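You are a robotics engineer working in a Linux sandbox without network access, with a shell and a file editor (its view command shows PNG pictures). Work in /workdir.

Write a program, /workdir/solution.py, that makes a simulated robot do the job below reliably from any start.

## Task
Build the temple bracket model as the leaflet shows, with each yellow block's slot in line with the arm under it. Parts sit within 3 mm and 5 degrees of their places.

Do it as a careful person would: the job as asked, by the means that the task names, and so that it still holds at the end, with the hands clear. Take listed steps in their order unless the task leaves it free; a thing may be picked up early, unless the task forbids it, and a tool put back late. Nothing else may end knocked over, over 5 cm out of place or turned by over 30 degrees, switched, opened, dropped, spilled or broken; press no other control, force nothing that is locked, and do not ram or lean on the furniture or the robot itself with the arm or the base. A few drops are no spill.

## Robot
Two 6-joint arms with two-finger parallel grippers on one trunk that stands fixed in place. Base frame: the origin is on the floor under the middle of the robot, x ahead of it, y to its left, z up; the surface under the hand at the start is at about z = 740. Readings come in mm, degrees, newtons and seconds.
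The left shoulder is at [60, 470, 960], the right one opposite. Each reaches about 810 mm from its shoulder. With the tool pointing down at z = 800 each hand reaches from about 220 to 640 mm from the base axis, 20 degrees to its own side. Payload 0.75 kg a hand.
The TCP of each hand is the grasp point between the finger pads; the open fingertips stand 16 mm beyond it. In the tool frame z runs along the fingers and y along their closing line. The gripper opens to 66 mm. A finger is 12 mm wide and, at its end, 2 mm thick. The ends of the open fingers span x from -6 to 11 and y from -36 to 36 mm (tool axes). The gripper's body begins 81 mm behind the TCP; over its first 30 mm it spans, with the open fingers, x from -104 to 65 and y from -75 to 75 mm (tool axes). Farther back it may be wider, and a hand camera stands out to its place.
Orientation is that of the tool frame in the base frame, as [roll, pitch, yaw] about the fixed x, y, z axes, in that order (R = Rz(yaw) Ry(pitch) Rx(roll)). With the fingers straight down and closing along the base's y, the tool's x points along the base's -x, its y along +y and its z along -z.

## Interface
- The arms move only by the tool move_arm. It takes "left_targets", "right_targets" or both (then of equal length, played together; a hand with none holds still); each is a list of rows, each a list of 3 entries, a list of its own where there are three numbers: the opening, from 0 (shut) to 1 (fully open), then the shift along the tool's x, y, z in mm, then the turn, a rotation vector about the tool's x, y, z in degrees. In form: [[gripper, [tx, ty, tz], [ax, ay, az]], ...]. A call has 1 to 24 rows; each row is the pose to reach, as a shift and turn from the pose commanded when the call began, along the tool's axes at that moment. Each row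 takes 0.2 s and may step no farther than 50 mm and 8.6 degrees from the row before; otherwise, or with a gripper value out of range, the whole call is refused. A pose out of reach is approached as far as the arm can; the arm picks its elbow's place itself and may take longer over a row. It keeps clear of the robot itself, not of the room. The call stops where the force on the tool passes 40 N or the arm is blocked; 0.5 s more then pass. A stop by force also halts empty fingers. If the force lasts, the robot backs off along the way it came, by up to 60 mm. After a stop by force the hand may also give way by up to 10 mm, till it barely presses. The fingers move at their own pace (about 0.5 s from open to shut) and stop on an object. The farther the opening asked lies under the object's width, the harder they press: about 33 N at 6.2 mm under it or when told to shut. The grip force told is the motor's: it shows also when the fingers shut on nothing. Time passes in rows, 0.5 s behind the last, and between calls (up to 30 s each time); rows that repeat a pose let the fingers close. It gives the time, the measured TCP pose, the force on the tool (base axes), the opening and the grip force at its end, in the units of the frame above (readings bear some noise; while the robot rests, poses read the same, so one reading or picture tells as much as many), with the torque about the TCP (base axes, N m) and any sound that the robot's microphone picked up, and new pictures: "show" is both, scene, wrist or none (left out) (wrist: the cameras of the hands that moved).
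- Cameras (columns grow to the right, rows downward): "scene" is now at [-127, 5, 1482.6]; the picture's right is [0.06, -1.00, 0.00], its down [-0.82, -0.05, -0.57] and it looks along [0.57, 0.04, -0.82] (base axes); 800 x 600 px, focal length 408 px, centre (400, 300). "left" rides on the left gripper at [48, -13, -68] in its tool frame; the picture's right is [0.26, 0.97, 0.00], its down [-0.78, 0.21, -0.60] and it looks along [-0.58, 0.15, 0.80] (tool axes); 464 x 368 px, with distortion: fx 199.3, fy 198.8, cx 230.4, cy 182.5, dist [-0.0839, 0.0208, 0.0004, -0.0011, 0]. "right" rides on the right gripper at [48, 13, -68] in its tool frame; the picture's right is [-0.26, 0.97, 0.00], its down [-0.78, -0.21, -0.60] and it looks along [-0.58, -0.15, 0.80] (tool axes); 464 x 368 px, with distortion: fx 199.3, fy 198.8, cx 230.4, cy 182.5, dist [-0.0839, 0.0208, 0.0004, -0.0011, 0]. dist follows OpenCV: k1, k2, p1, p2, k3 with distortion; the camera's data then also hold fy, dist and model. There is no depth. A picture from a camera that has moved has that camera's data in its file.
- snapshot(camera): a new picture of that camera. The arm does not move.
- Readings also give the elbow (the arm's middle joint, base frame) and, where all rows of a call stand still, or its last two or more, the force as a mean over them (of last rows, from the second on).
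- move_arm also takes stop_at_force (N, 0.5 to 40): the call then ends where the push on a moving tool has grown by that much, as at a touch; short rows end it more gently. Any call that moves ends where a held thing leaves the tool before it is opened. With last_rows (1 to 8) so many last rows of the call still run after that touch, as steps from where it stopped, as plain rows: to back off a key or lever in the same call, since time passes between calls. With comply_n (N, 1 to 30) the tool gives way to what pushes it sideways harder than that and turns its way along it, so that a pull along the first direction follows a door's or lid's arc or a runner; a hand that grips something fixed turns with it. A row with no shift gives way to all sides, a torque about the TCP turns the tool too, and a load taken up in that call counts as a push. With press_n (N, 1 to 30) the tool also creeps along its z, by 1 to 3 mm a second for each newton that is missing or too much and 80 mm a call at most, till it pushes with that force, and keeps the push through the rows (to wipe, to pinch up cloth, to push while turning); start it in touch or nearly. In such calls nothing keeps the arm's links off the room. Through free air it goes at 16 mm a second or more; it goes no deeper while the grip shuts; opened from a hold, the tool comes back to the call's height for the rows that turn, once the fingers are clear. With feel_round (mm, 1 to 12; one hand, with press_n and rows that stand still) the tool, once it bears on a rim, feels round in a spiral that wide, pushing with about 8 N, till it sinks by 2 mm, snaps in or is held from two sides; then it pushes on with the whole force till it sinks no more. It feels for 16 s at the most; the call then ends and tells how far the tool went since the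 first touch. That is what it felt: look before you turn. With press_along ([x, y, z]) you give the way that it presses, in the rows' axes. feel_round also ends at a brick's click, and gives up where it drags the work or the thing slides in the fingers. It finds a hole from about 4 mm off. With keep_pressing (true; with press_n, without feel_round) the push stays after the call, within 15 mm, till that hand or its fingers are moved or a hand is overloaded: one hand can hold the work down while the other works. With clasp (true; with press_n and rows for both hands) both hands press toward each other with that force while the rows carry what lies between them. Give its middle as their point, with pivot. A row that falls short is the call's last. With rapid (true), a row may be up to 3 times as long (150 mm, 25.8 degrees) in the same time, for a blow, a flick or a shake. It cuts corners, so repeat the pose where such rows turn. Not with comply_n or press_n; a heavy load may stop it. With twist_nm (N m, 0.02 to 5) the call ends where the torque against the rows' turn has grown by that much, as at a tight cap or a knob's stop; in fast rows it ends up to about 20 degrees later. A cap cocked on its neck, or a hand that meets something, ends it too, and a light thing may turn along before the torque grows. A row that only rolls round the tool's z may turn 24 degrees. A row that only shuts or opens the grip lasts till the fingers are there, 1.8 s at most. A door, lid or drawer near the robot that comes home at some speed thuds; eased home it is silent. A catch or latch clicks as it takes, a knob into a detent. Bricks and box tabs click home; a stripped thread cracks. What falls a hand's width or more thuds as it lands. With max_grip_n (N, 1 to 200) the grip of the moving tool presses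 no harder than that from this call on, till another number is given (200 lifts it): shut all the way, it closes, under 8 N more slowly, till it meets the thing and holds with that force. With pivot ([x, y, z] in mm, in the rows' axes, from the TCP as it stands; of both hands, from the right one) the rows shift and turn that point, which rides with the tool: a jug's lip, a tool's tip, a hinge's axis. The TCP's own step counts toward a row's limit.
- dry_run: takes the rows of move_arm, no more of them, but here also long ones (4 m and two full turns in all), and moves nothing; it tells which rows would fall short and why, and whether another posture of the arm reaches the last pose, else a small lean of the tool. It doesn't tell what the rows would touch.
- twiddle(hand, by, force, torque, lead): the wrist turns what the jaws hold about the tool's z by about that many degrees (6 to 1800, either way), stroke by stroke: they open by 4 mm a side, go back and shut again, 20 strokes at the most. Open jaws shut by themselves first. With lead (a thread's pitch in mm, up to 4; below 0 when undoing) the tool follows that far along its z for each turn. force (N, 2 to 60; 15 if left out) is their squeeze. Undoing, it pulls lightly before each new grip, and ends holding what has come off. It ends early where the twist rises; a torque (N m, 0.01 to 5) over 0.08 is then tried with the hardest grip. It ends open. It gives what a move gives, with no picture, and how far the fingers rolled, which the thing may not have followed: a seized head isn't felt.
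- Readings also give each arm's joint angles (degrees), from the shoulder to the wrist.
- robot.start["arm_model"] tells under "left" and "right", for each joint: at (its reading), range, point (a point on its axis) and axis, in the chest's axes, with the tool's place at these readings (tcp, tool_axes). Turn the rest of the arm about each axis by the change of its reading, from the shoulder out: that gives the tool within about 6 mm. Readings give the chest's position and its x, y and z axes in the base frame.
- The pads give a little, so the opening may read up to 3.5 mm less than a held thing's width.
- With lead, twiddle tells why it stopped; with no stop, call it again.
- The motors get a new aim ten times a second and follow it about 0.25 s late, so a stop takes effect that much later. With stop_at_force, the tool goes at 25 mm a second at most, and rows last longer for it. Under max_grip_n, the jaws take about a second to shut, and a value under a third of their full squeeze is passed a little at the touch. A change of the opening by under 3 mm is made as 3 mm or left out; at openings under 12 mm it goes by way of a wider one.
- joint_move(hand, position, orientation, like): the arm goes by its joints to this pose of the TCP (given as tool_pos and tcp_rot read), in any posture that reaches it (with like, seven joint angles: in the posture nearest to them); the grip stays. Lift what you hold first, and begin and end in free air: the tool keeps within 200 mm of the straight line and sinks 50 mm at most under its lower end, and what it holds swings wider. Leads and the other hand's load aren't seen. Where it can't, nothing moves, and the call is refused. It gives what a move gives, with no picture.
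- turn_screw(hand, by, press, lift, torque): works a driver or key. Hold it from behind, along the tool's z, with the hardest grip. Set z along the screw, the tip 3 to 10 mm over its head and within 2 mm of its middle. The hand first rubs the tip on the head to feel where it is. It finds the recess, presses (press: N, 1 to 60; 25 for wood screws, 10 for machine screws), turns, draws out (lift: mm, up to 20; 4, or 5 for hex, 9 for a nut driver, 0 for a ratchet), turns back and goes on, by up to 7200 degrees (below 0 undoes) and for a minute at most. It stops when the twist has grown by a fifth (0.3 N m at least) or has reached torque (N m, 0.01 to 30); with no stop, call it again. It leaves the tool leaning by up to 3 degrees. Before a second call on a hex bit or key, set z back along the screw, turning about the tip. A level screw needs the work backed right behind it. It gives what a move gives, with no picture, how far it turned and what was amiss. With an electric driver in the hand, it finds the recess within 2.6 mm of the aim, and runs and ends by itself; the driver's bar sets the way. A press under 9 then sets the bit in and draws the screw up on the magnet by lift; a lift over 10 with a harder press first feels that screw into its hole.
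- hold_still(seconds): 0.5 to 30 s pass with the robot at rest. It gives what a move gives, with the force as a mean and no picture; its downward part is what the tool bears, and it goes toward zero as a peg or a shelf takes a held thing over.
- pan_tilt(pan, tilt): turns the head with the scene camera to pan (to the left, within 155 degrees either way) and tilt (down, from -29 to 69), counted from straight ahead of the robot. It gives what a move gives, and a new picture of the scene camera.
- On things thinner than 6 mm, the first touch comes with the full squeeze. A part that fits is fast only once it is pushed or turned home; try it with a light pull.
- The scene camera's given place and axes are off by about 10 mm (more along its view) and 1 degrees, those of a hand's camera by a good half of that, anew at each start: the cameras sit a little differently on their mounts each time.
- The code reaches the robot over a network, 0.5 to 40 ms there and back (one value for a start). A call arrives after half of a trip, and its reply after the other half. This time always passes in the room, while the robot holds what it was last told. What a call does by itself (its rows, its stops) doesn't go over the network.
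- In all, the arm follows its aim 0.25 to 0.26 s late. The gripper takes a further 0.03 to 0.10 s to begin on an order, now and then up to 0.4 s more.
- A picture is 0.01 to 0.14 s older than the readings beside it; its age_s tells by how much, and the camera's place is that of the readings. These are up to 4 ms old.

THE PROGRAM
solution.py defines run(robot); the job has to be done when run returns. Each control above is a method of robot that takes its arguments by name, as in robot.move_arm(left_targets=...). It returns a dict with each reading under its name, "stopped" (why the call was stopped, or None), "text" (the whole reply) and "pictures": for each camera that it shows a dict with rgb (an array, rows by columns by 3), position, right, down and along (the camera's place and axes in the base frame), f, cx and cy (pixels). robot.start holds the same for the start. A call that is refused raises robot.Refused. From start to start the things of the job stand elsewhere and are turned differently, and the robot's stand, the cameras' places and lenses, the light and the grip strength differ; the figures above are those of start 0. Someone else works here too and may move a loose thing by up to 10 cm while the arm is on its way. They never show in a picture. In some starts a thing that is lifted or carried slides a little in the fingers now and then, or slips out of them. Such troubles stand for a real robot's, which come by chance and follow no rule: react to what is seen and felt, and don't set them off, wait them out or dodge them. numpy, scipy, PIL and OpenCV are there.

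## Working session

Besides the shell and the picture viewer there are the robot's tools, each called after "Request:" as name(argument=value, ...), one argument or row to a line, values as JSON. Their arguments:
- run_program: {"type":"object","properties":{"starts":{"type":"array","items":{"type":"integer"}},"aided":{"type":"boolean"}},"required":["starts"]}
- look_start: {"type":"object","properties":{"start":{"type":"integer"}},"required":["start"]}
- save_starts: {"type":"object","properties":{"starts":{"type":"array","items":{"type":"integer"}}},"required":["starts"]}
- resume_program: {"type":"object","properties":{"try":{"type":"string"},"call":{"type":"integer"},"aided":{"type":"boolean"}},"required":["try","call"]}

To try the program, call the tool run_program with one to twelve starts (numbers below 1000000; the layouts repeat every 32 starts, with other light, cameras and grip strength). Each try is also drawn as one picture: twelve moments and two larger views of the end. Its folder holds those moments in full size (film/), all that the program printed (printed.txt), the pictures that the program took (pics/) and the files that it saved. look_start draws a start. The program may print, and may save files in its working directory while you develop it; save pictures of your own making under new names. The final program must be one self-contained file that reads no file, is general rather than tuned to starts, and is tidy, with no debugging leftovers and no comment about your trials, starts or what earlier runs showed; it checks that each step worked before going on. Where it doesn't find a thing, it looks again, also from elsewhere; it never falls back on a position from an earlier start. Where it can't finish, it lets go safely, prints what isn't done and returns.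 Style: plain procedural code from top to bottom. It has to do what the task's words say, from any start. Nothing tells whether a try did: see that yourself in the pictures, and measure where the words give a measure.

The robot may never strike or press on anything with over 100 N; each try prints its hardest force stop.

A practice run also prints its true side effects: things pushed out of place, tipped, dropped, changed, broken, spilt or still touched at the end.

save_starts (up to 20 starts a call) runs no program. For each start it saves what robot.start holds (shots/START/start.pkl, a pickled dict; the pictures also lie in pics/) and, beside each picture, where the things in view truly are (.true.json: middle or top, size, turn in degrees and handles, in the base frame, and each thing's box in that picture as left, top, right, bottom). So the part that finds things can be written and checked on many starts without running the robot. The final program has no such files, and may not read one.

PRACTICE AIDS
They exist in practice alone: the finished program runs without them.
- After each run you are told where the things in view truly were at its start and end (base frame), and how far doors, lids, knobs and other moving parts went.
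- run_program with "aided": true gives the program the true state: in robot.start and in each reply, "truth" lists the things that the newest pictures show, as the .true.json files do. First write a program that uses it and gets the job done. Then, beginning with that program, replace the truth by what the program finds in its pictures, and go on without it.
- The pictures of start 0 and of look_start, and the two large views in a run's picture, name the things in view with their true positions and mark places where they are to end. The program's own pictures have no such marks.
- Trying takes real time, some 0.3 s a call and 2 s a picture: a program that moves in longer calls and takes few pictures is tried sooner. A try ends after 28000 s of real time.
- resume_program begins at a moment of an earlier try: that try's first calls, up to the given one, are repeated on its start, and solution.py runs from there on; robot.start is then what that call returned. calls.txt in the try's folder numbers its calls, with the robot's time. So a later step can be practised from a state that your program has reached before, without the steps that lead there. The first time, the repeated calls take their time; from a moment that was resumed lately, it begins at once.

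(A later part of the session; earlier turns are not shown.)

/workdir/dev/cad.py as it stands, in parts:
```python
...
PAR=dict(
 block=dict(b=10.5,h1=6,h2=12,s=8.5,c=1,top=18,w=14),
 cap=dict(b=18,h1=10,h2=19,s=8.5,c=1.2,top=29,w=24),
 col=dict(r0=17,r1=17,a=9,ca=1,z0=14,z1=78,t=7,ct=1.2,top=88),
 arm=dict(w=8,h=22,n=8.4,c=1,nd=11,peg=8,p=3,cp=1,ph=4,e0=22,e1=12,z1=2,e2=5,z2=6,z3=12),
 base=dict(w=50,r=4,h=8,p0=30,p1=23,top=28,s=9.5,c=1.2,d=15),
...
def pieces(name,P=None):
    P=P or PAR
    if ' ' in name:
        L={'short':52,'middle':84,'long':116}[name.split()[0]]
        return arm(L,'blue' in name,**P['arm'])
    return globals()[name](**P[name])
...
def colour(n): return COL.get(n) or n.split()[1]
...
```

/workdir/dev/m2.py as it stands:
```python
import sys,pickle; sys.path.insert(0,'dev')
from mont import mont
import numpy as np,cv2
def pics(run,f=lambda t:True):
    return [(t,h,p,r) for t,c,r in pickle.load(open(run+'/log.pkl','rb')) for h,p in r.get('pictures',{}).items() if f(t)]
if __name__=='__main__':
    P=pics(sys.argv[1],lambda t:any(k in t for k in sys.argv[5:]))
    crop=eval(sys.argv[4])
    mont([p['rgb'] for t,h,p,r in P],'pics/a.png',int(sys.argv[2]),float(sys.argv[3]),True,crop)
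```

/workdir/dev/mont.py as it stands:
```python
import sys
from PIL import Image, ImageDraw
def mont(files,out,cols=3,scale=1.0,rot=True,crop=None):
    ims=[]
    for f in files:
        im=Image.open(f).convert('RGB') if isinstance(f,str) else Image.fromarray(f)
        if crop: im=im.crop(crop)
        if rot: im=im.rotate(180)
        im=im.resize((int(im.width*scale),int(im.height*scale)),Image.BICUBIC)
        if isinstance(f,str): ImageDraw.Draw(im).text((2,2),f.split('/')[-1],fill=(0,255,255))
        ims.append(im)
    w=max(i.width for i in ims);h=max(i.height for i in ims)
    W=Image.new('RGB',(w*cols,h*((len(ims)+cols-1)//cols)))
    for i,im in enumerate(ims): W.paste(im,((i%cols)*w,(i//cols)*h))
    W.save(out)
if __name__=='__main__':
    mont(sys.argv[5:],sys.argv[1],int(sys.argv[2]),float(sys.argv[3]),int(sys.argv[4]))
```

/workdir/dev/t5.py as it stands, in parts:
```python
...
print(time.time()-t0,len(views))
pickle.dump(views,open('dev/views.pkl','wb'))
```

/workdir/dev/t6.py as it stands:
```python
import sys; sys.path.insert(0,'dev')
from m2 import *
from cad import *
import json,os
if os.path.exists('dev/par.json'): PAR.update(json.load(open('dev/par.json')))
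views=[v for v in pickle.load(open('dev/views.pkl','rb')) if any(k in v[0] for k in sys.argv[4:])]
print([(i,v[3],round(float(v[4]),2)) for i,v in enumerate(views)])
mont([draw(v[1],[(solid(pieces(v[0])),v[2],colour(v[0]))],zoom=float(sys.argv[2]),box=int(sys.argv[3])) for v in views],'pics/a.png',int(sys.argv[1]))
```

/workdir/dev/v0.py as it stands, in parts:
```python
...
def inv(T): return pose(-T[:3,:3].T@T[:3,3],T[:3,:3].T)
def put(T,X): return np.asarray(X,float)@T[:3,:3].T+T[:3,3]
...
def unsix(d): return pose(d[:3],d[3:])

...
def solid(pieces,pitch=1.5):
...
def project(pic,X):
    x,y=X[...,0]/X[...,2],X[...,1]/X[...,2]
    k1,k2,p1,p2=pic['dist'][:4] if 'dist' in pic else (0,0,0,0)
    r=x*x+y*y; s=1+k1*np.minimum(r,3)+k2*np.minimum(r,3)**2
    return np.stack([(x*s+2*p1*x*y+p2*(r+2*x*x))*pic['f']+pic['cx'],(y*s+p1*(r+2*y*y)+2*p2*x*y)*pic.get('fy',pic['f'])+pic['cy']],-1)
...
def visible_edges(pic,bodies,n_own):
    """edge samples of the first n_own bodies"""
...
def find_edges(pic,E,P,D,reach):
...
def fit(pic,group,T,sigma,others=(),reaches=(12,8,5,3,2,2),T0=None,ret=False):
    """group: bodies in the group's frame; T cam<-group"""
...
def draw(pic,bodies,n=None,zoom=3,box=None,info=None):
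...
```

View /workdir/pics/a.png

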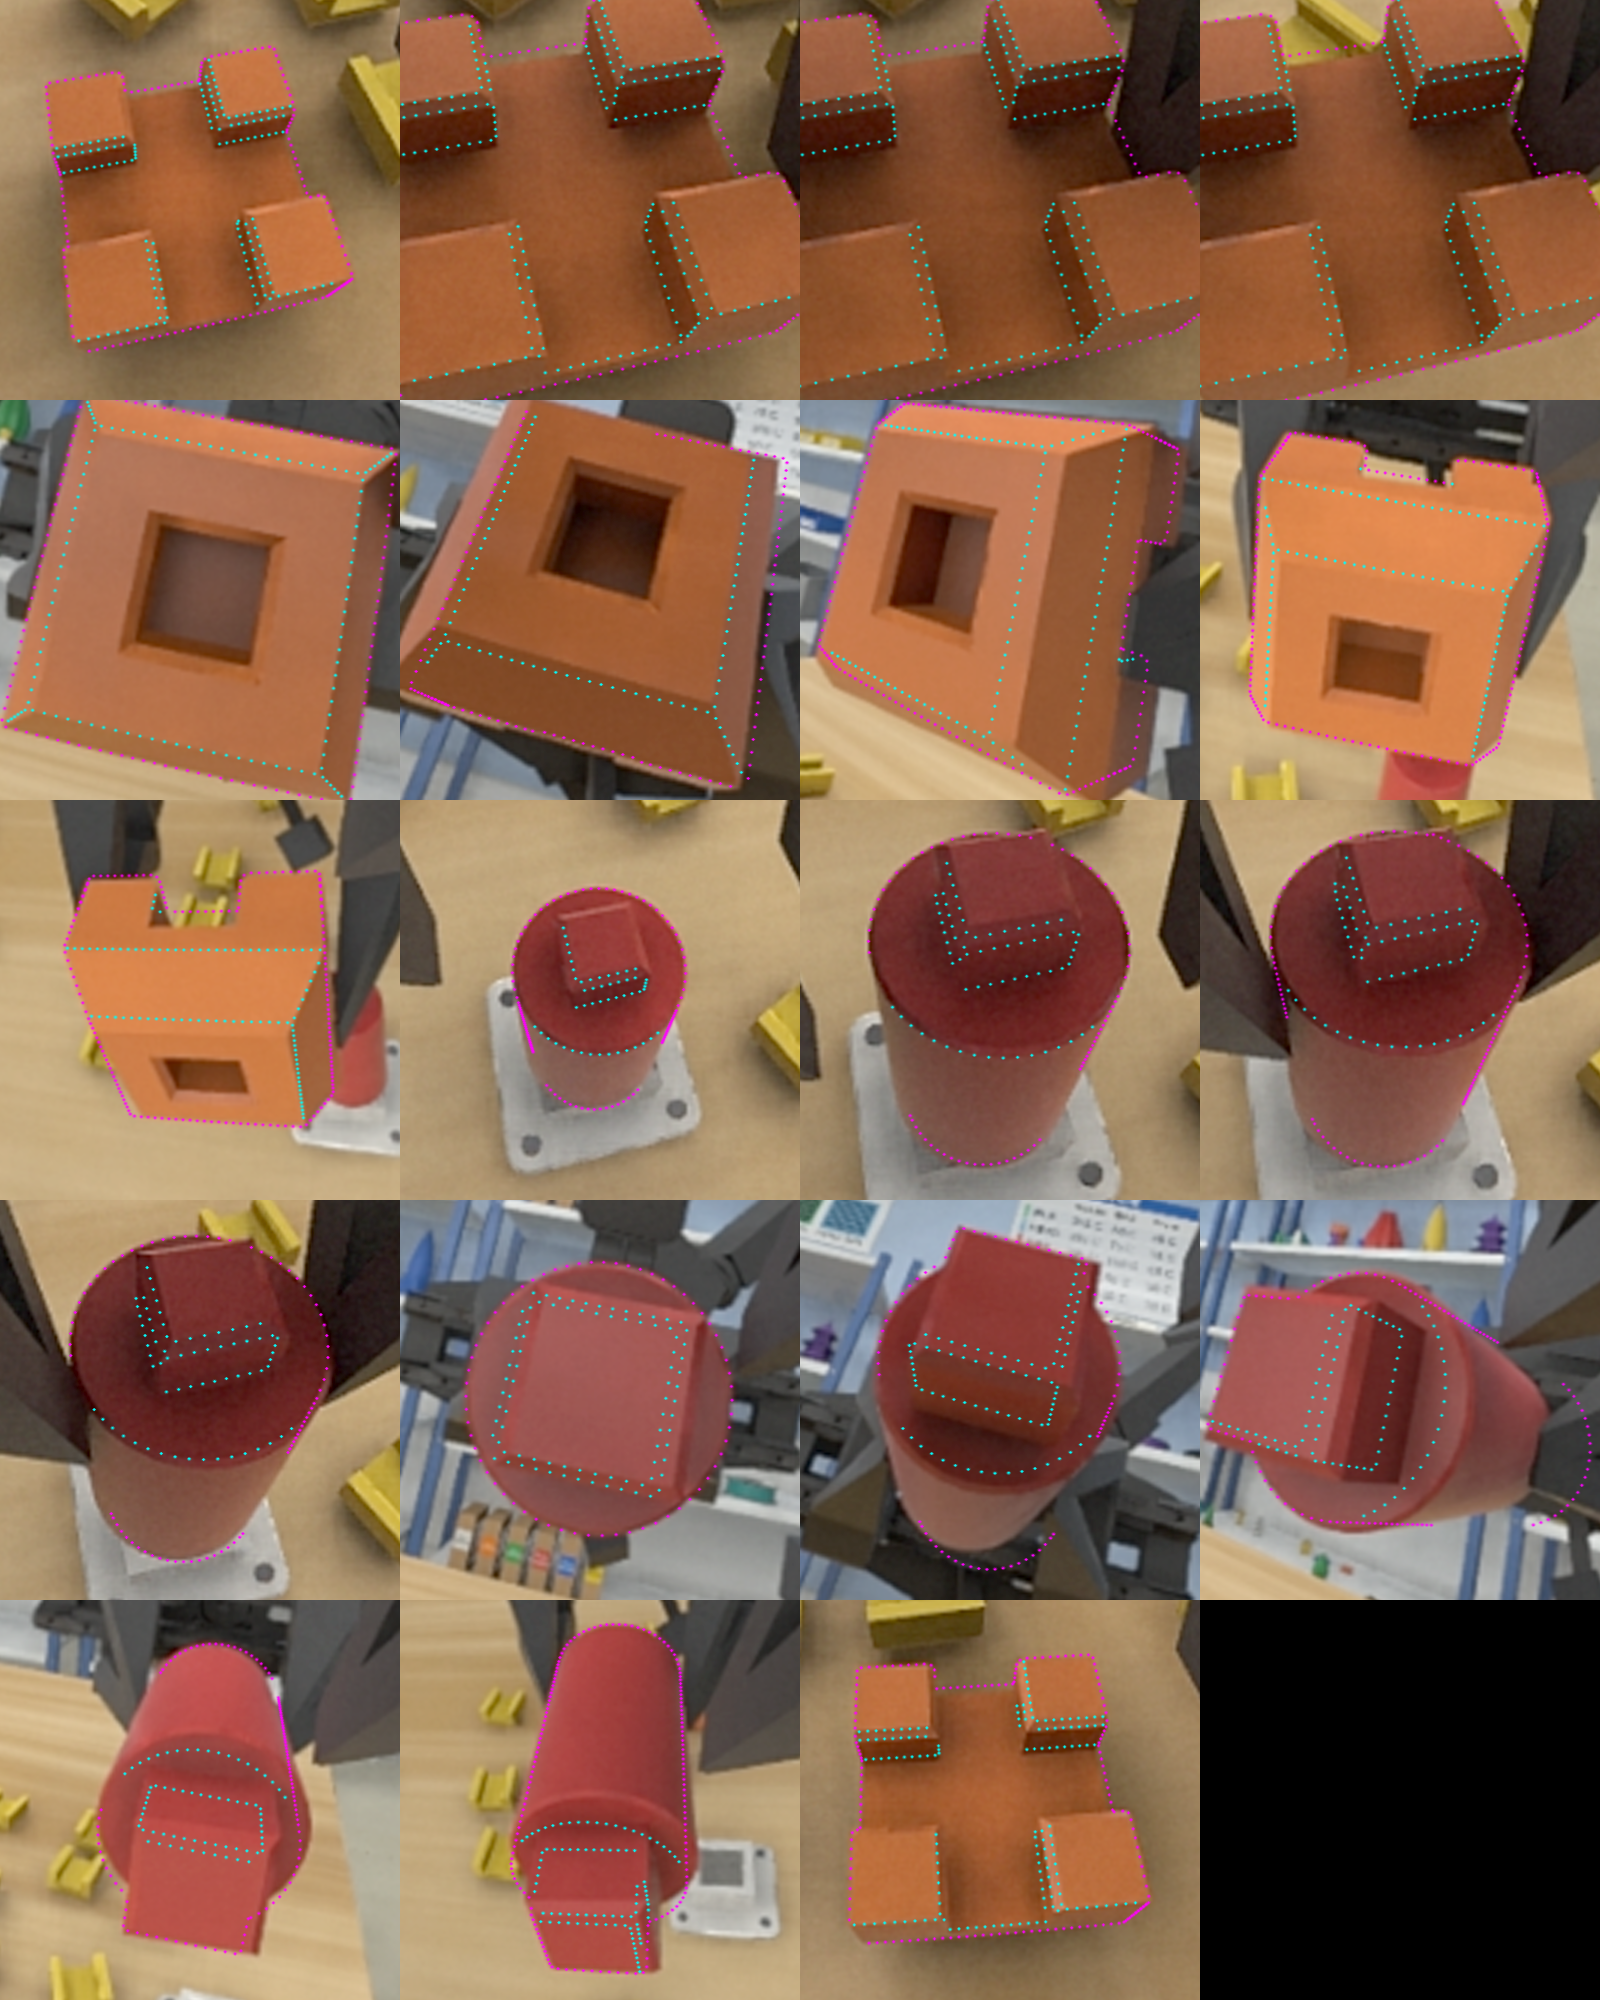

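View /workdir/start0/pics/000_scene.png

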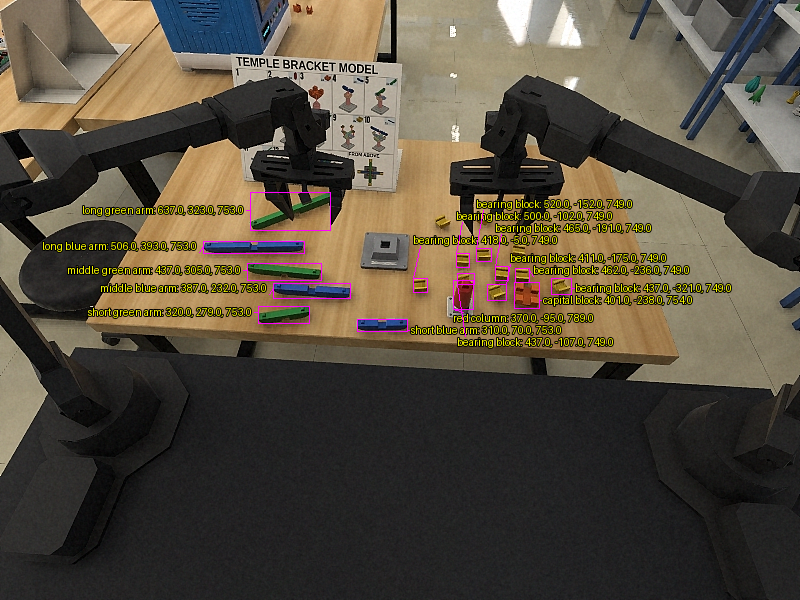

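```bash
cd /workdir; cat > dev/t7.py <<'E'
import sys; sys.path.insert(0,'dev')
from m2 import *
from cad import *
import json,os,copy
np.set_printoptions(precision=2,suppress=True,linewidth=200)
if os.path.exists('dev/par.json'): PAR.update(json.load(open('dev/par.json')))
key=sys.argv[1]; fixed=sys.argv[2].split(','); 
for a in sys.argv[4:]:
    k,v=a.split('='); PAR[key][k]=float(v)
allv=pickle.load(open('dev/views.pkl','rb'))
views=[v for v in allv if (v[0]==key or (key=='arm' and ' ' in v[0]))]
names=[k for k in PAR[key] if k not in fixed]
for it in range(int(sys.argv[3])):
    SH={n:solid(pieces(n),1.0) for n in set(v[0] for v in views)}
    dV={}
    for n in SH:
        dV[n]=[]
        for k in names:
            P=copy.deepcopy(PAR);P[key][k]+=.01; dV[n].append((np.vstack(pieces(n,P))-SH[n]['V'])/.01)
    H=np.eye(len(names))/1.5**2; b=np.zeros(len(names)); 
    for v in views:
        s=SH[v[0]];g=[(s,np.eye(4),colour(v[0]))]
        best=None
        cands=[v[2]]
        if it%3==0: cands+=[v[2]@unsix(np.random.randn(6)*[1.5,1.5,2,3,3,3]) for _ in range(4)]
        for T in cands:
            T,q,sd,I=fit(v[1],g,T,[8,8,8,6,6,6],reaches=(10,6,4,3,3,2) if it%3==0 else (3,3,2),ret=True)
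            if I is None: continue
            sc=(I['w']/(1+(I['res']/.5)**2)).sum()
            if best is None or sc>best[0]: best=sc,T,q,I
        sc,T,q,I=best; v[2]=T; v[4]=q
        E=visible_edges(v[1],[(s,T,colour(v[0]))],1)
        uv,n,off,w=find_edges(v[1],E,E['P'],E['D'],4 if it<int(sys.argv[3])-2 else 2.5)
        X=put(inv(T),E['P']);i=E['idx']
        Jp=np.stack([((project(v[1],put(T@unsix(.02*e),X))-uv)*n).sum(1)/.02 for e in np.eye(6)],1)
        Jd=np.stack([((project(v[1],put(T,X+.02*(d[s['I'][i]]*(1-s['W'][i])+d[s['J'][i]]*s['W'][i])))-uv)*n).sum(1)/.02 for d in dV[v[0]]],1)
        scale=1.5 if it<int(sys.argv[3])-2 else .7
        ww=w*E['L']/(1+(off/scale)**2)*.3
        J=np.c_[Jp,Jd];A=J.T@(J*ww[:,None]);r=J.T@(ww*off);A[:6,:6]+=np.eye(6)/25
        K=A[6:,:6]@np.linalg.inv(A[:6,:6]);H+=A[6:,6:]-K@A[:6,6:];b+=r[6:]-K@r[:6]
    d=np.linalg.solve(H,b)*1.3
    for k,x in zip(names,d): PAR[key][k]=round(PAR[key][k]+float(x),2)
    print(it,round(np.mean([v[4] for v in views]),3),PAR[key])
print(dict(zip(names,np.sqrt(np.diag(np.linalg.inv(H))).round(2).tolist())))
json.dump(PAR,open('dev/par.json','w')); pickle.dump(allv,open('dev/views.pkl','wb'))
E
python3 dev/t7.py cap w 8; python3 dev/t7.py col top 12 a=10.5 z0=17 t=6.5 r0=17.5 z1=80; python3 dev/t7.py block w 8
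```

```text
0 0.756 {'b': 17.16, 'h1': 11.27, 'h2': 16.64, 's': 8.37, 'c': 1.52, 'top': 28.61, 'w': 24}
1 0.851 {'b': 16.98, 'h1': 11.95, 'h2': 16.79, 's': 8.37, 'c': 1.43, 'top': 28.92, 'w': 24}
2 0.873 {'b': 16.97, 'h1': 12.09, 'h2': 17.07, 's': 8.38, 'c': 1.48, 'top': 29.15, 'w': 24}
3 0.885 {'b': 16.98, 'h1': 12.07, 'h2': 17.04, 's': 8.37, 'c': 1.44, 'top': 29.12, 'w': 24}
4 0.885 {'b': 16.98, 'h1': 12.07, 'h2': 17.04, 's': 8.38, 'c': 1.47, 'top': 29.13, 'w': 24}
5 0.881 {'b': 16.98, 'h1': 12.08, 'h2': 17.04, 's': 8.37, 'c': 1.45, 'top': 29.13, 'w': 24}
6 0.888 {'b': 16.98, 'h1': 12.08, 'h2': 17.06, 's': 8.36, 'c': 1.52, 'top': 29.15, 'w': 24}
7 0.887 {'b': 16.98, 'h1': 12.08, 'h2': 17.05, 's': 8.37, 'c': 1.51, 'top': 29.14, 'w': 24}
{'b': 0.07, 'h1': 0.19, 'h2': 0.26, 's': 0.04, 'c': 0.05, 'top': 0.26}
0 0.589 {'r0': 17.84, 'r1': 17.34, 'a': 10.04, 'ca': 0.28, 'z0': 16.45, 'z1': 78.79, 't': 7.08, 'ct': 1.5, 'top': 88}
1 0.634 {'r0': 18.07, 'r1': 17.3, 'a': 10.26, 'ca': 1.63, 'z0': 17.47, 'z1': 77.9, 't': 7.49, 'ct': 1.63, 'top': 88}
2 0.651 {'r0': 18.33, 'r1': 17.3, 'a': 10.4, 'ca': 1.5, 'z0': 17.39, 'z1': 77.53, 't': 7.65, 'ct': 1.6, 'top': 88}
3 0.645 {'r0': 18.39, 'r1': 17.26, 'a': 10.47, 'ca': 1.49, 'z0': 17.29, 'z1': 77.44, 't': 7.71, 'ct': 1.55, 'top': 88}
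4 0.648 {'r0': 18.41, 'r1': 17.27, 'a': 10.49, 'ca': 1.48, 'z0': 17.25, 'z1': 77.43, 't': 7.7, 'ct': 1.54, 'top': 88}
5 0.651 {'r0': 18.41, 'r1': 17.28, 'a': 10.5, 'ca': 1.48, 'z0': 17.24, 'z1': 77.41, 't': 7.71, 'ct': 1.54, 'top': 88}
6 0.654 {'r0': 18.41, 'r1': 17.29, 'a': 10.49, 'ca': 1.46, 'z0': 17.23, 'z1': 77.4, 't': 7.71, 'ct': 1.54, 'top': 88}
7 0.653 {'r0': 18.41, 'r1': 17.3, 'a': 10.5, 'ca': 1.48, 'z0': 17.24, 'z1': 77.39, 't': 7.71, 'ct': 1.54, 'top': 88}
8 0.654 {'r0': 18.41, 'r1': 17.3, 'a': 10.5, 'ca': 1.48, 'z0': 17.25, 'z1': 77.39, 't': 7.71, 'ct': 1.54, 'top': 88}
9 0.648 {'r0': 18.39, 'r1': 17.33, 'a': 10.53, 'ca': 1.49, 'z0': 17.28, 'z1': 77.38, 't': 7.73, 'ct': 1.55, 'top': 88}
10 0.641 {'r0': 18.39, 'r1': 17.31, 'a': 10.54, 'ca': 1.6, 'z0': 17.29, 'z1': 77.44, 't': 7.7, 'ct': 1.58, 'top': 88}
11 0.643 {'r0': 18.39, 'r1': 17.29, 'a': 10.52, 'ca': 1.6, 'z0': 17.28, 'z1': 77.48, 't': 7.69, 'ct': 1.59, 'top': 88}
{'r0': 0.27, 'r1': 0.34, 'a': 0.18, 'ca': 0.09, 'z0': 0.29, 'z1': 0.37, 't': 0.19, 'ct': 0.14}
0 0.697 {'b': 10.55, 'h1': 6.7, 'h2': 11.53, 's': 8.45, 'c': 1.37, 'top': 17.89, 'w': 14}
1 0.753 {'b': 10.6, 'h1': 6.66, 'h2': 10.5, 's': 8.36, 'c': 1.43, 'top': 17.83, 'w': 14}
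2 0.792 {'b': 10.6, 'h1': 6.67, 'h2': 9.93, 's': 8.32, 'c': 1.49, 'top': 18.04, 'w': 14}
3 0.787 {'b': 10.6, 'h1': 6.66, 'h2': 10.02, 's': 8.33, 'c': 1.48, 'top': 18.08, 'w': 14}
4 0.788 {'b': 10.59, 'h1': 6.66, 'h2': 10.0, 's': 8.33, 'c': 1.48, 'top': 18.08, 'w': 14}
5 0.793 {'b': 10.59, 'h1': 6.65, 'h2': 10.0, 's': 8.33, 'c': 1.48, 'top': 18.08, 'w': 14}
6 0.788 {'b': 10.54, 'h1': 6.61, 'h2': 10.0, 's': 8.34, 'c': 1.53, 'top': 17.98, 'w': 14}
7 0.795 {'b': 10.53, 'h1': 6.59, 'h2': 9.98, 's': 8.33, 'c': 1.53, 'top': 17.97, 'w': 14}
{'b': 0.1, 'h1': 0.21, 'h2': 0.27, 's': 0.06, 'c': 0.08, 'top': 0.3}
```

```bash
cd /workdir; python3 dev/t7.py arm w 10 | tail -3;  python3 dev/t7.py base w 10 | tail -3; python3 dev/t6.py 4 2.4 400 col base
```

```text
8 0.671 {'w': 8, 'h': 20.38, 'n': 8.4, 'c': 1.24, 'nd': 10.49, 'peg': 9.14, 'p': 0.69, 'cp': 0.25, 'ph': 1.36, 'e0': 22.59, 'e1': 12.61, 'z1': 1.59, 'e2': 4.4, 'z2': 5.37, 'z3': 11.54}
9 0.663 {'w': 8, 'h': 20.37, 'n': 8.41, 'c': 1.21, 'nd': 10.5, 'peg': 9.14, 'p': 0.7, 'cp': 0.25, 'ph': 1.36, 'e0': 22.7, 'e1': 12.67, 'z1': 1.59, 'e2': 4.4, 'z2': 5.43, 'z3': 11.64}
{'h': 0.35, 'n': 0.1, 'c': 0.1, 'nd': 0.3, 'peg': 0.56, 'p': 0.51, 'cp': 1.5, 'ph': 1.5, 'e0': 1.33, 'e1': 1.21, 'z1': 0.49, 'e2': 0.41, 'z2': 0.48, 'z3': 0.55}
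8 0.903 {'w': 50, 'r': 4.94, 'h': 0.59, 'p0': 29.16, 'p1': 23.8, 'top': 17.65, 's': 12.03, 'c': 0.79, 'd': 17.52}
9 0.907 {'w': 50, 'r': 4.96, 'h': 0.63, 'p0': 29.16, 'p1': 23.8, 'top': 17.68, 's': 12.13, 'c': 0.79, 'd': 17.52}
{'r': 0.27, 'h': 0.36, 'p0': 0.06, 'p1': 0.05, 'top': 0.29, 's': 0.35, 'c': 1.5, 'd': 1.5}
[(0, 'col_above', 0.58), (1, 'col_open', 0.49), (2, 'col_shut', 0.3), (3, 'col_held', 0.4), (4, 'col_under', 0.92), (5, 'col_under', 0.62), (6, 'col_under', 0.6), (7, 'col_under', 0.96), (8, 'col_under', 0.92), (9, 'base', 0.98), (10, 'base', 0.87), (11, 'base', 0.96), (12, 'base', 0.91), (13, 'base', 0.93), (14, 'base', 0.97), (15, 'base', 0.84), (16, 'base', 0.96), (17, 'base', 0.94), (18, 'base', 0.88), (19, 'base', 0.98), (20, 'base', 0.82), (21, 'base', 0.93), (22, 'base', 0.81), (23, 'base', 0.91), (24, 'base', 0.8), (25, 'base', 0.93)]
```

View /workdir/pics/a.png

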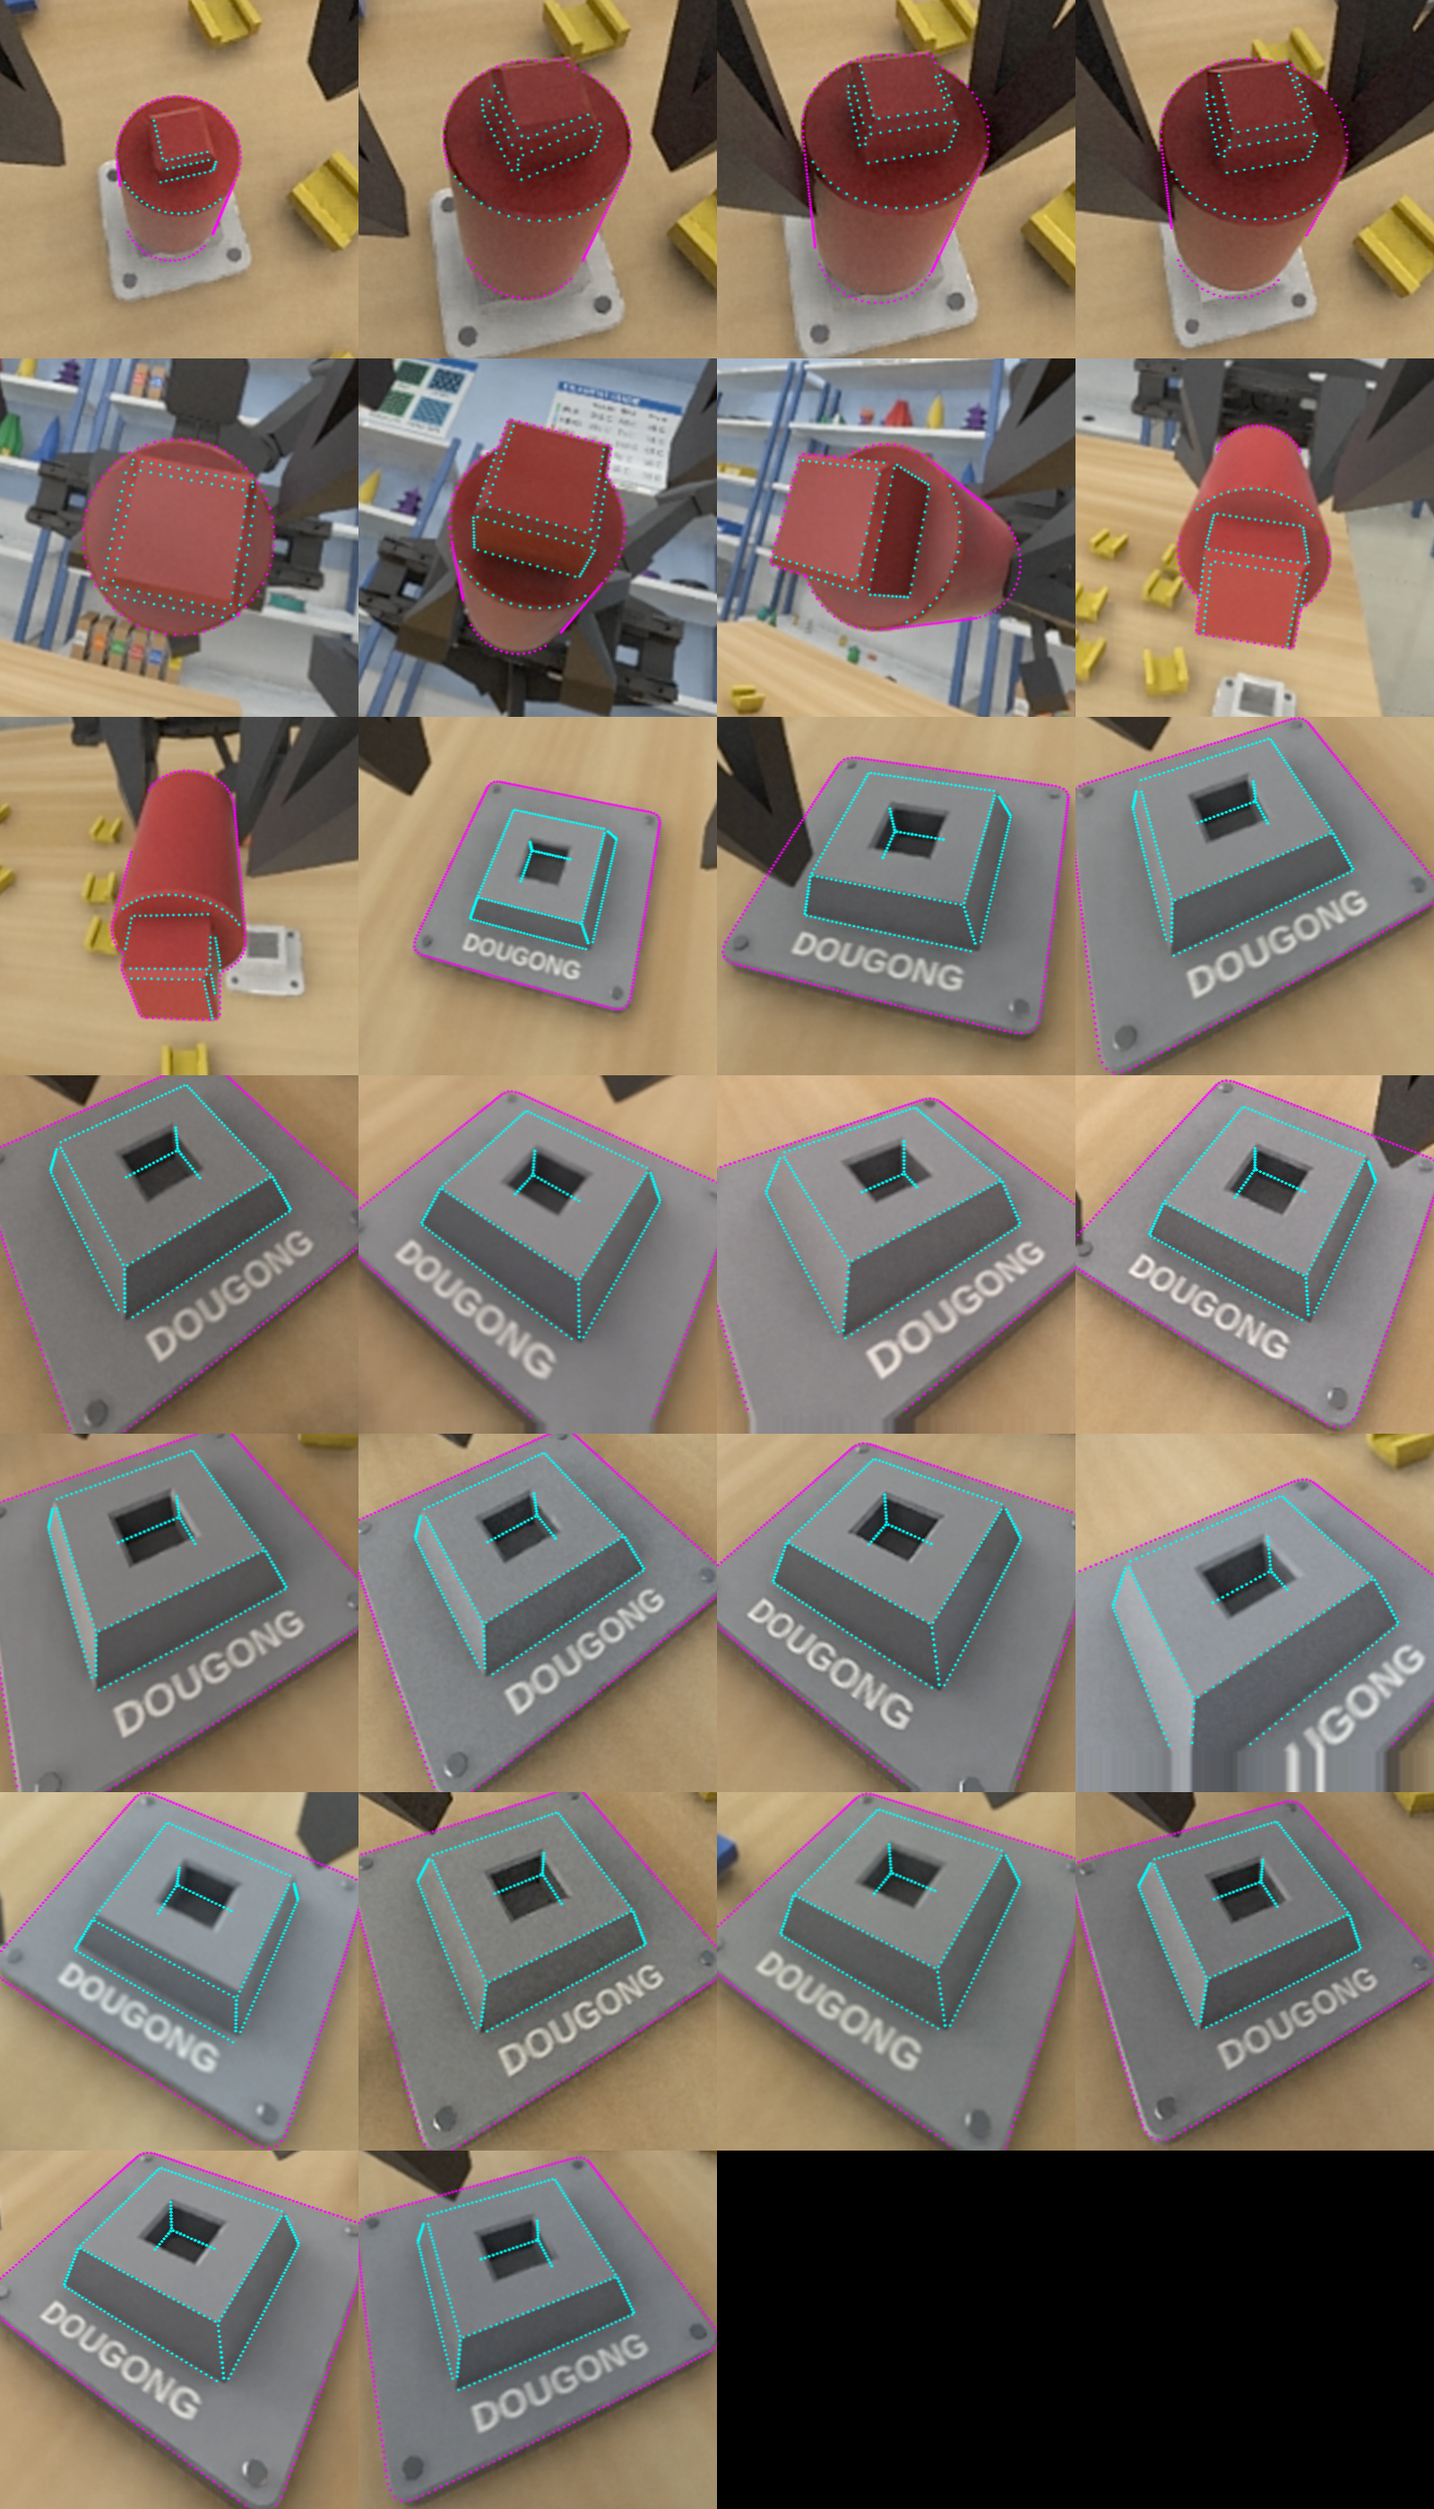

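```bash
cd /workdir; python3 - <<'E'
import json
P=json.load(open('dev/par.json'))
P['arm'].update(h=20,n=8.35,c=1.5,nd=10,peg=8,p=3.5,cp=1.2,ph=6)
P['block']=dict(b=10.5,h1=6.5,h2=10,s=8.35,c=1.5,top=18,w=14)
P['cap']=dict(b=17,h1=12,h2=17,s=8.35,c=1.5,top=29,w=24)
json.dump(P,open('dev/par.json','w'))
E
python3 dev/t6.py 4 2.2 400 short middle long
```

```text
[(0, 'green_above', 0.77), (1, 'green_open', 0.6), (2, 'green_shut', 0.53), (3, 'green_held', 0.59), (4, 'green_under', 0.78), (5, 'green_under', 0.7), (6, 'green_under', 0.77), (7, 'green_under', 0.86), (8, 'green_under', 0.63), (9, 'blue_above', 0.67), (10, 'blue_open', 0.81), (11, 'blue_shut', 0.55), (12, 'blue_held', 0.68), (13, 'blue_under', 0.8), (14, 'blue_under', 0.64), (15, 'blue_under', 0.7), (16, 'blue_under', 0.73), (17, 'blue_under', 0.38), (18, 'arm', 0.55), (19, 'arm', 0.52), (20, 'arm', 0.92), (21, 'arm', 0.42)]
```

View /workdir/pics/a.png

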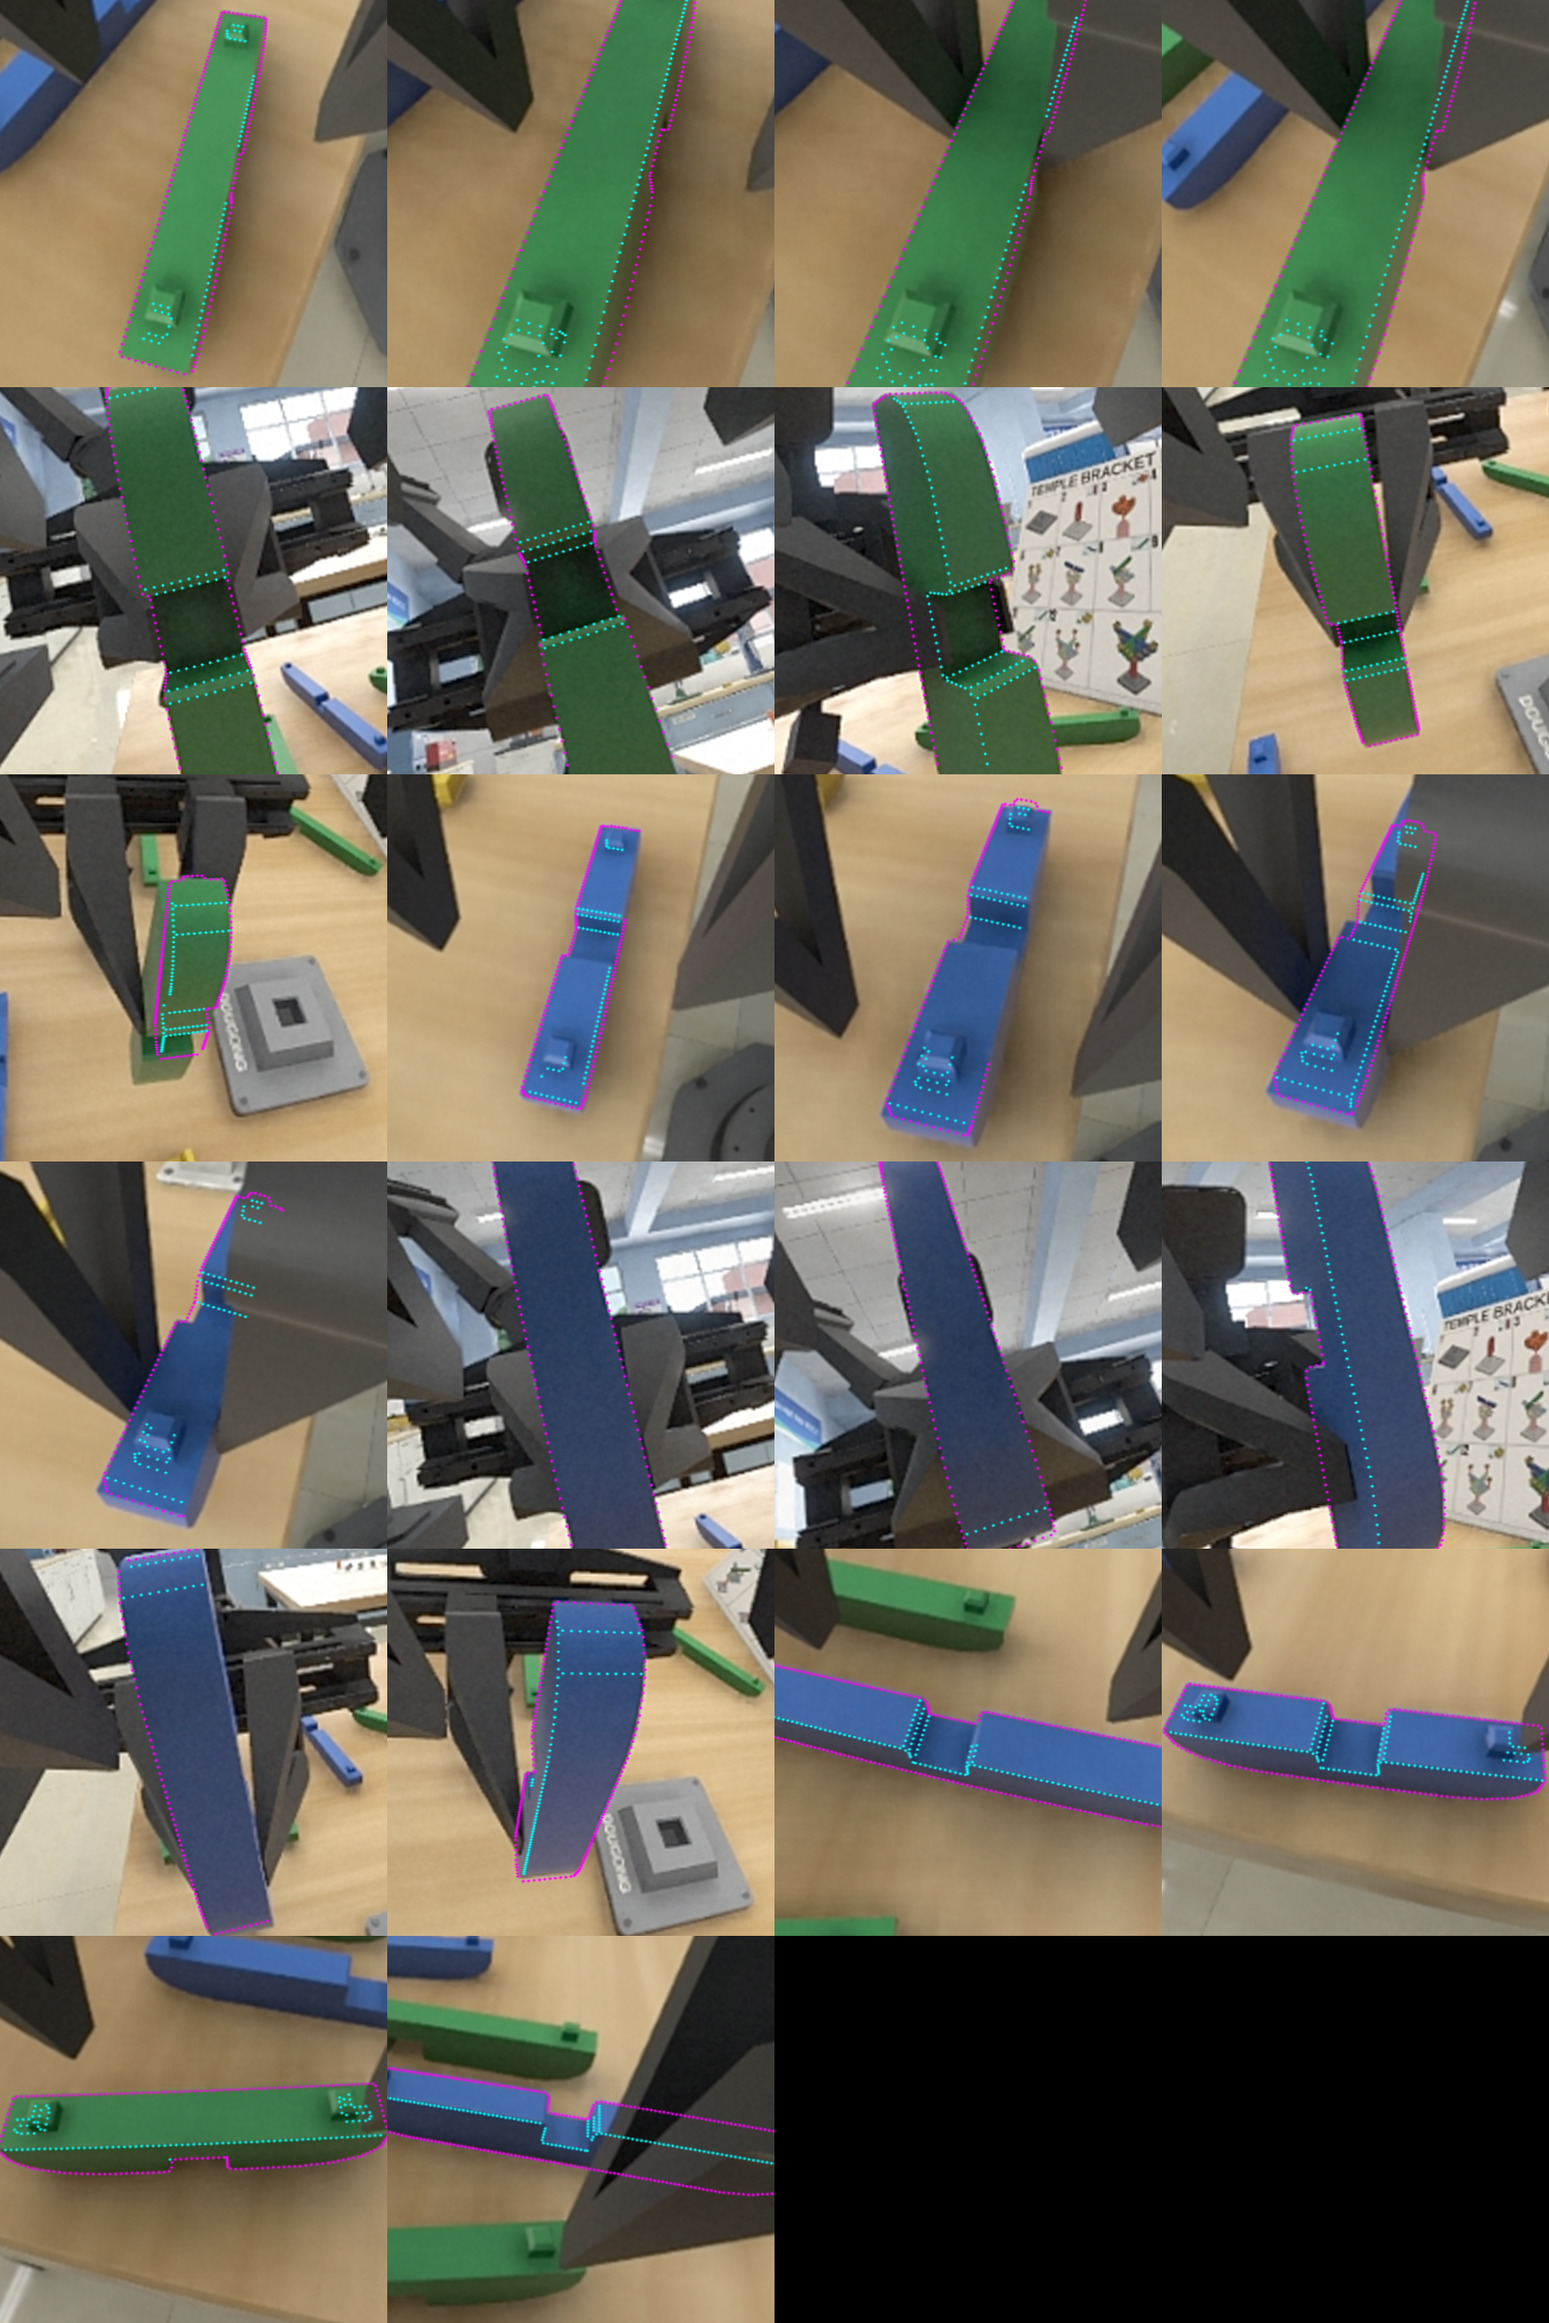

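```bash
cd /workdir; python3 - <<'E'
import pickle
V=pickle.load(open('dev/views.pkl','rb'))
arm=[i for i,v in enumerate(V) if ' ' in v[0]]
drop={arm[k] for k in (2,3,8,11,12,21,17)}
pickle.dump([v for i,v in enumerate(V) if i not in drop],open('dev/views.pkl','wb'))
E
python3 dev/t7.py arm w 9 peg=12 ph=5 | tail -3; python3 - <<'E'
import sys; sys.path.insert(0,'/workdir/dev')
from m2 import *
from cad import *
import json
PAR.update(json.load(open('dev/par.json')))
V=pickle.load(open('dev/views.pkl','rb'))
arm=[v for v in V if ' ' in v[0]]
ims=[]
for k in (1,7,13,14):
    v=arm[k];im=draw(v[1],[(solid(pieces(v[0]),.7),v[2],colour(v[0]))],zoom=8)
    for s in (-1,1):
        c=project(v[1],put(v[2],[[40*s,0,22]]))[0]*8
        ims.append(cv2.getRectSubPix(im,(380,380),tuple(map(float,c))))
mont(ims,'pics/a.png',4)
E
```

```text
7 0.746 {'w': 8, 'h': 20.46, 'n': 8.37, 'c': 1.26, 'nd': 10.47, 'peg': 12.01, 'p': 3.48, 'cp': 1.28, 'ph': 6.17, 'e0': 23.29, 'e1': 13.64, 'z1': 1.32, 'e2': 5.65, 'z2': 4.52, 'z3': 11.12}
8 0.734 {'w': 8, 'h': 20.45, 'n': 8.39, 'c': 1.23, 'nd': 10.5, 'peg': 12.02, 'p': 3.47, 'cp': 1.27, 'ph': 6.18, 'e0': 23.35, 'e1': 13.78, 'z1': 1.31, 'e2': 5.77, 'z2': 4.43, 'z3': 11.16}
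{'h': 0.42, 'n': 0.1, 'c': 0.1, 'nd': 0.35, 'peg': 0.14, 'p': 0.08, 'cp': 0.11, 'ph': 0.26, 'e0': 1.39, 'e1': 1.3, 'z1': 0.52, 'e2': 0.42, 'z2': 0.55, 'z3': 0.53}
```

View /workdir/pics/a.png

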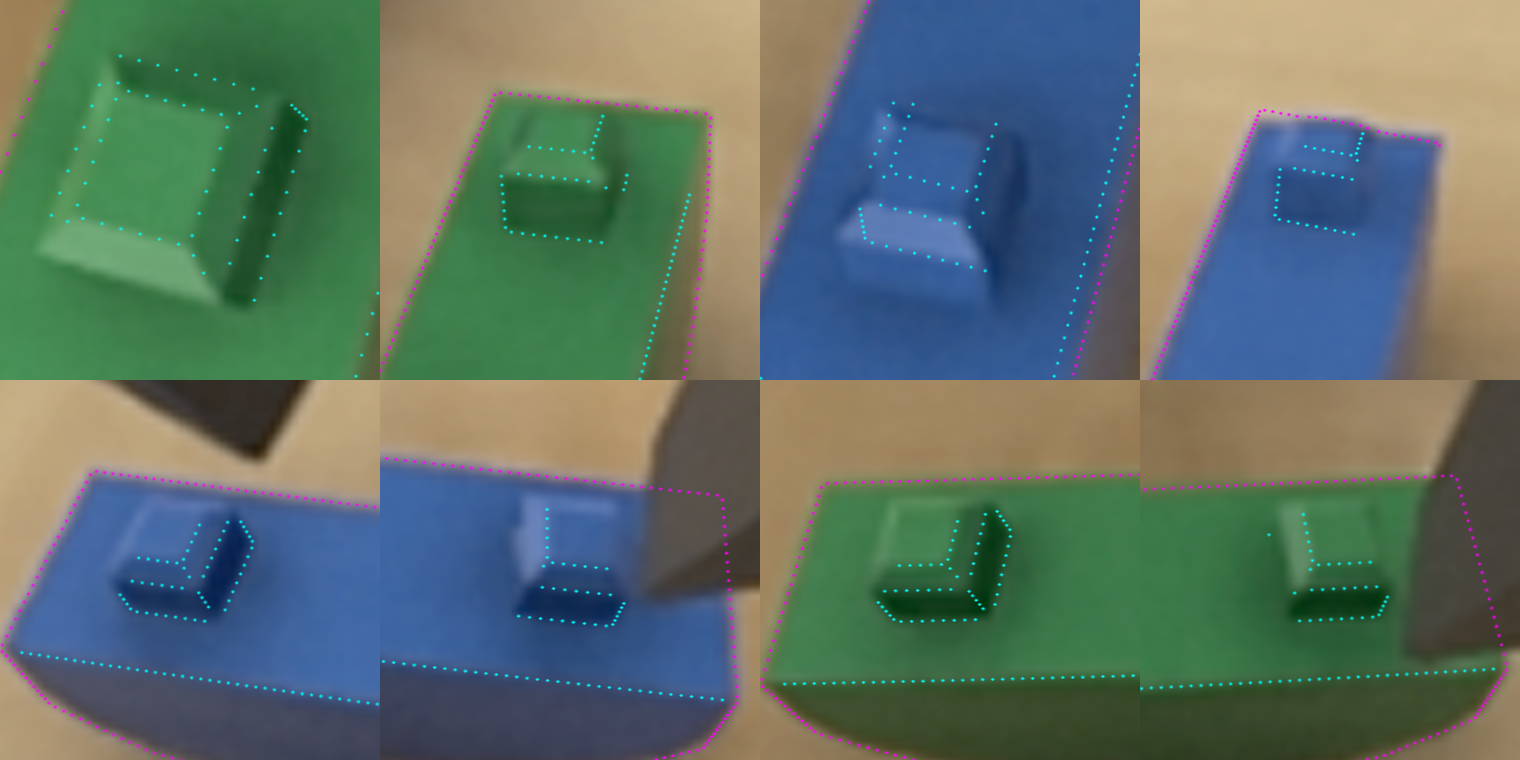

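```bash
cd /workdir; python3 - <<'E'
import json
P=json.load(open('dev/par.json'))
P['arm'].update(h=20,n=8.35,c=1.3,nd=10,peg=12,p=3.5,cp=1.3,ph=6,z3=11,z2=4.4,z1=1.3)
json.dump(P,open('dev/par.json','w'))
import sys; sys.path.insert(0,'dev')
from m2 import *
P=pics('runs/008_start0',lambda t:t=='fing')
print([(h,r[h+'_grip_width']) for t,h,p,r in P])
ims=[(255*(p['rgb']/255.)**.6).astype('u1') for t,h,p,r in P if h=='right']
mont(ims,'pics/a.png',2,1.7,False)
E
```

```text
[('left', 43.9), ('left', 28.1), ('left', 15.8), ('right', 43.9), ('right', 28.1), ('right', 15.8)]
```

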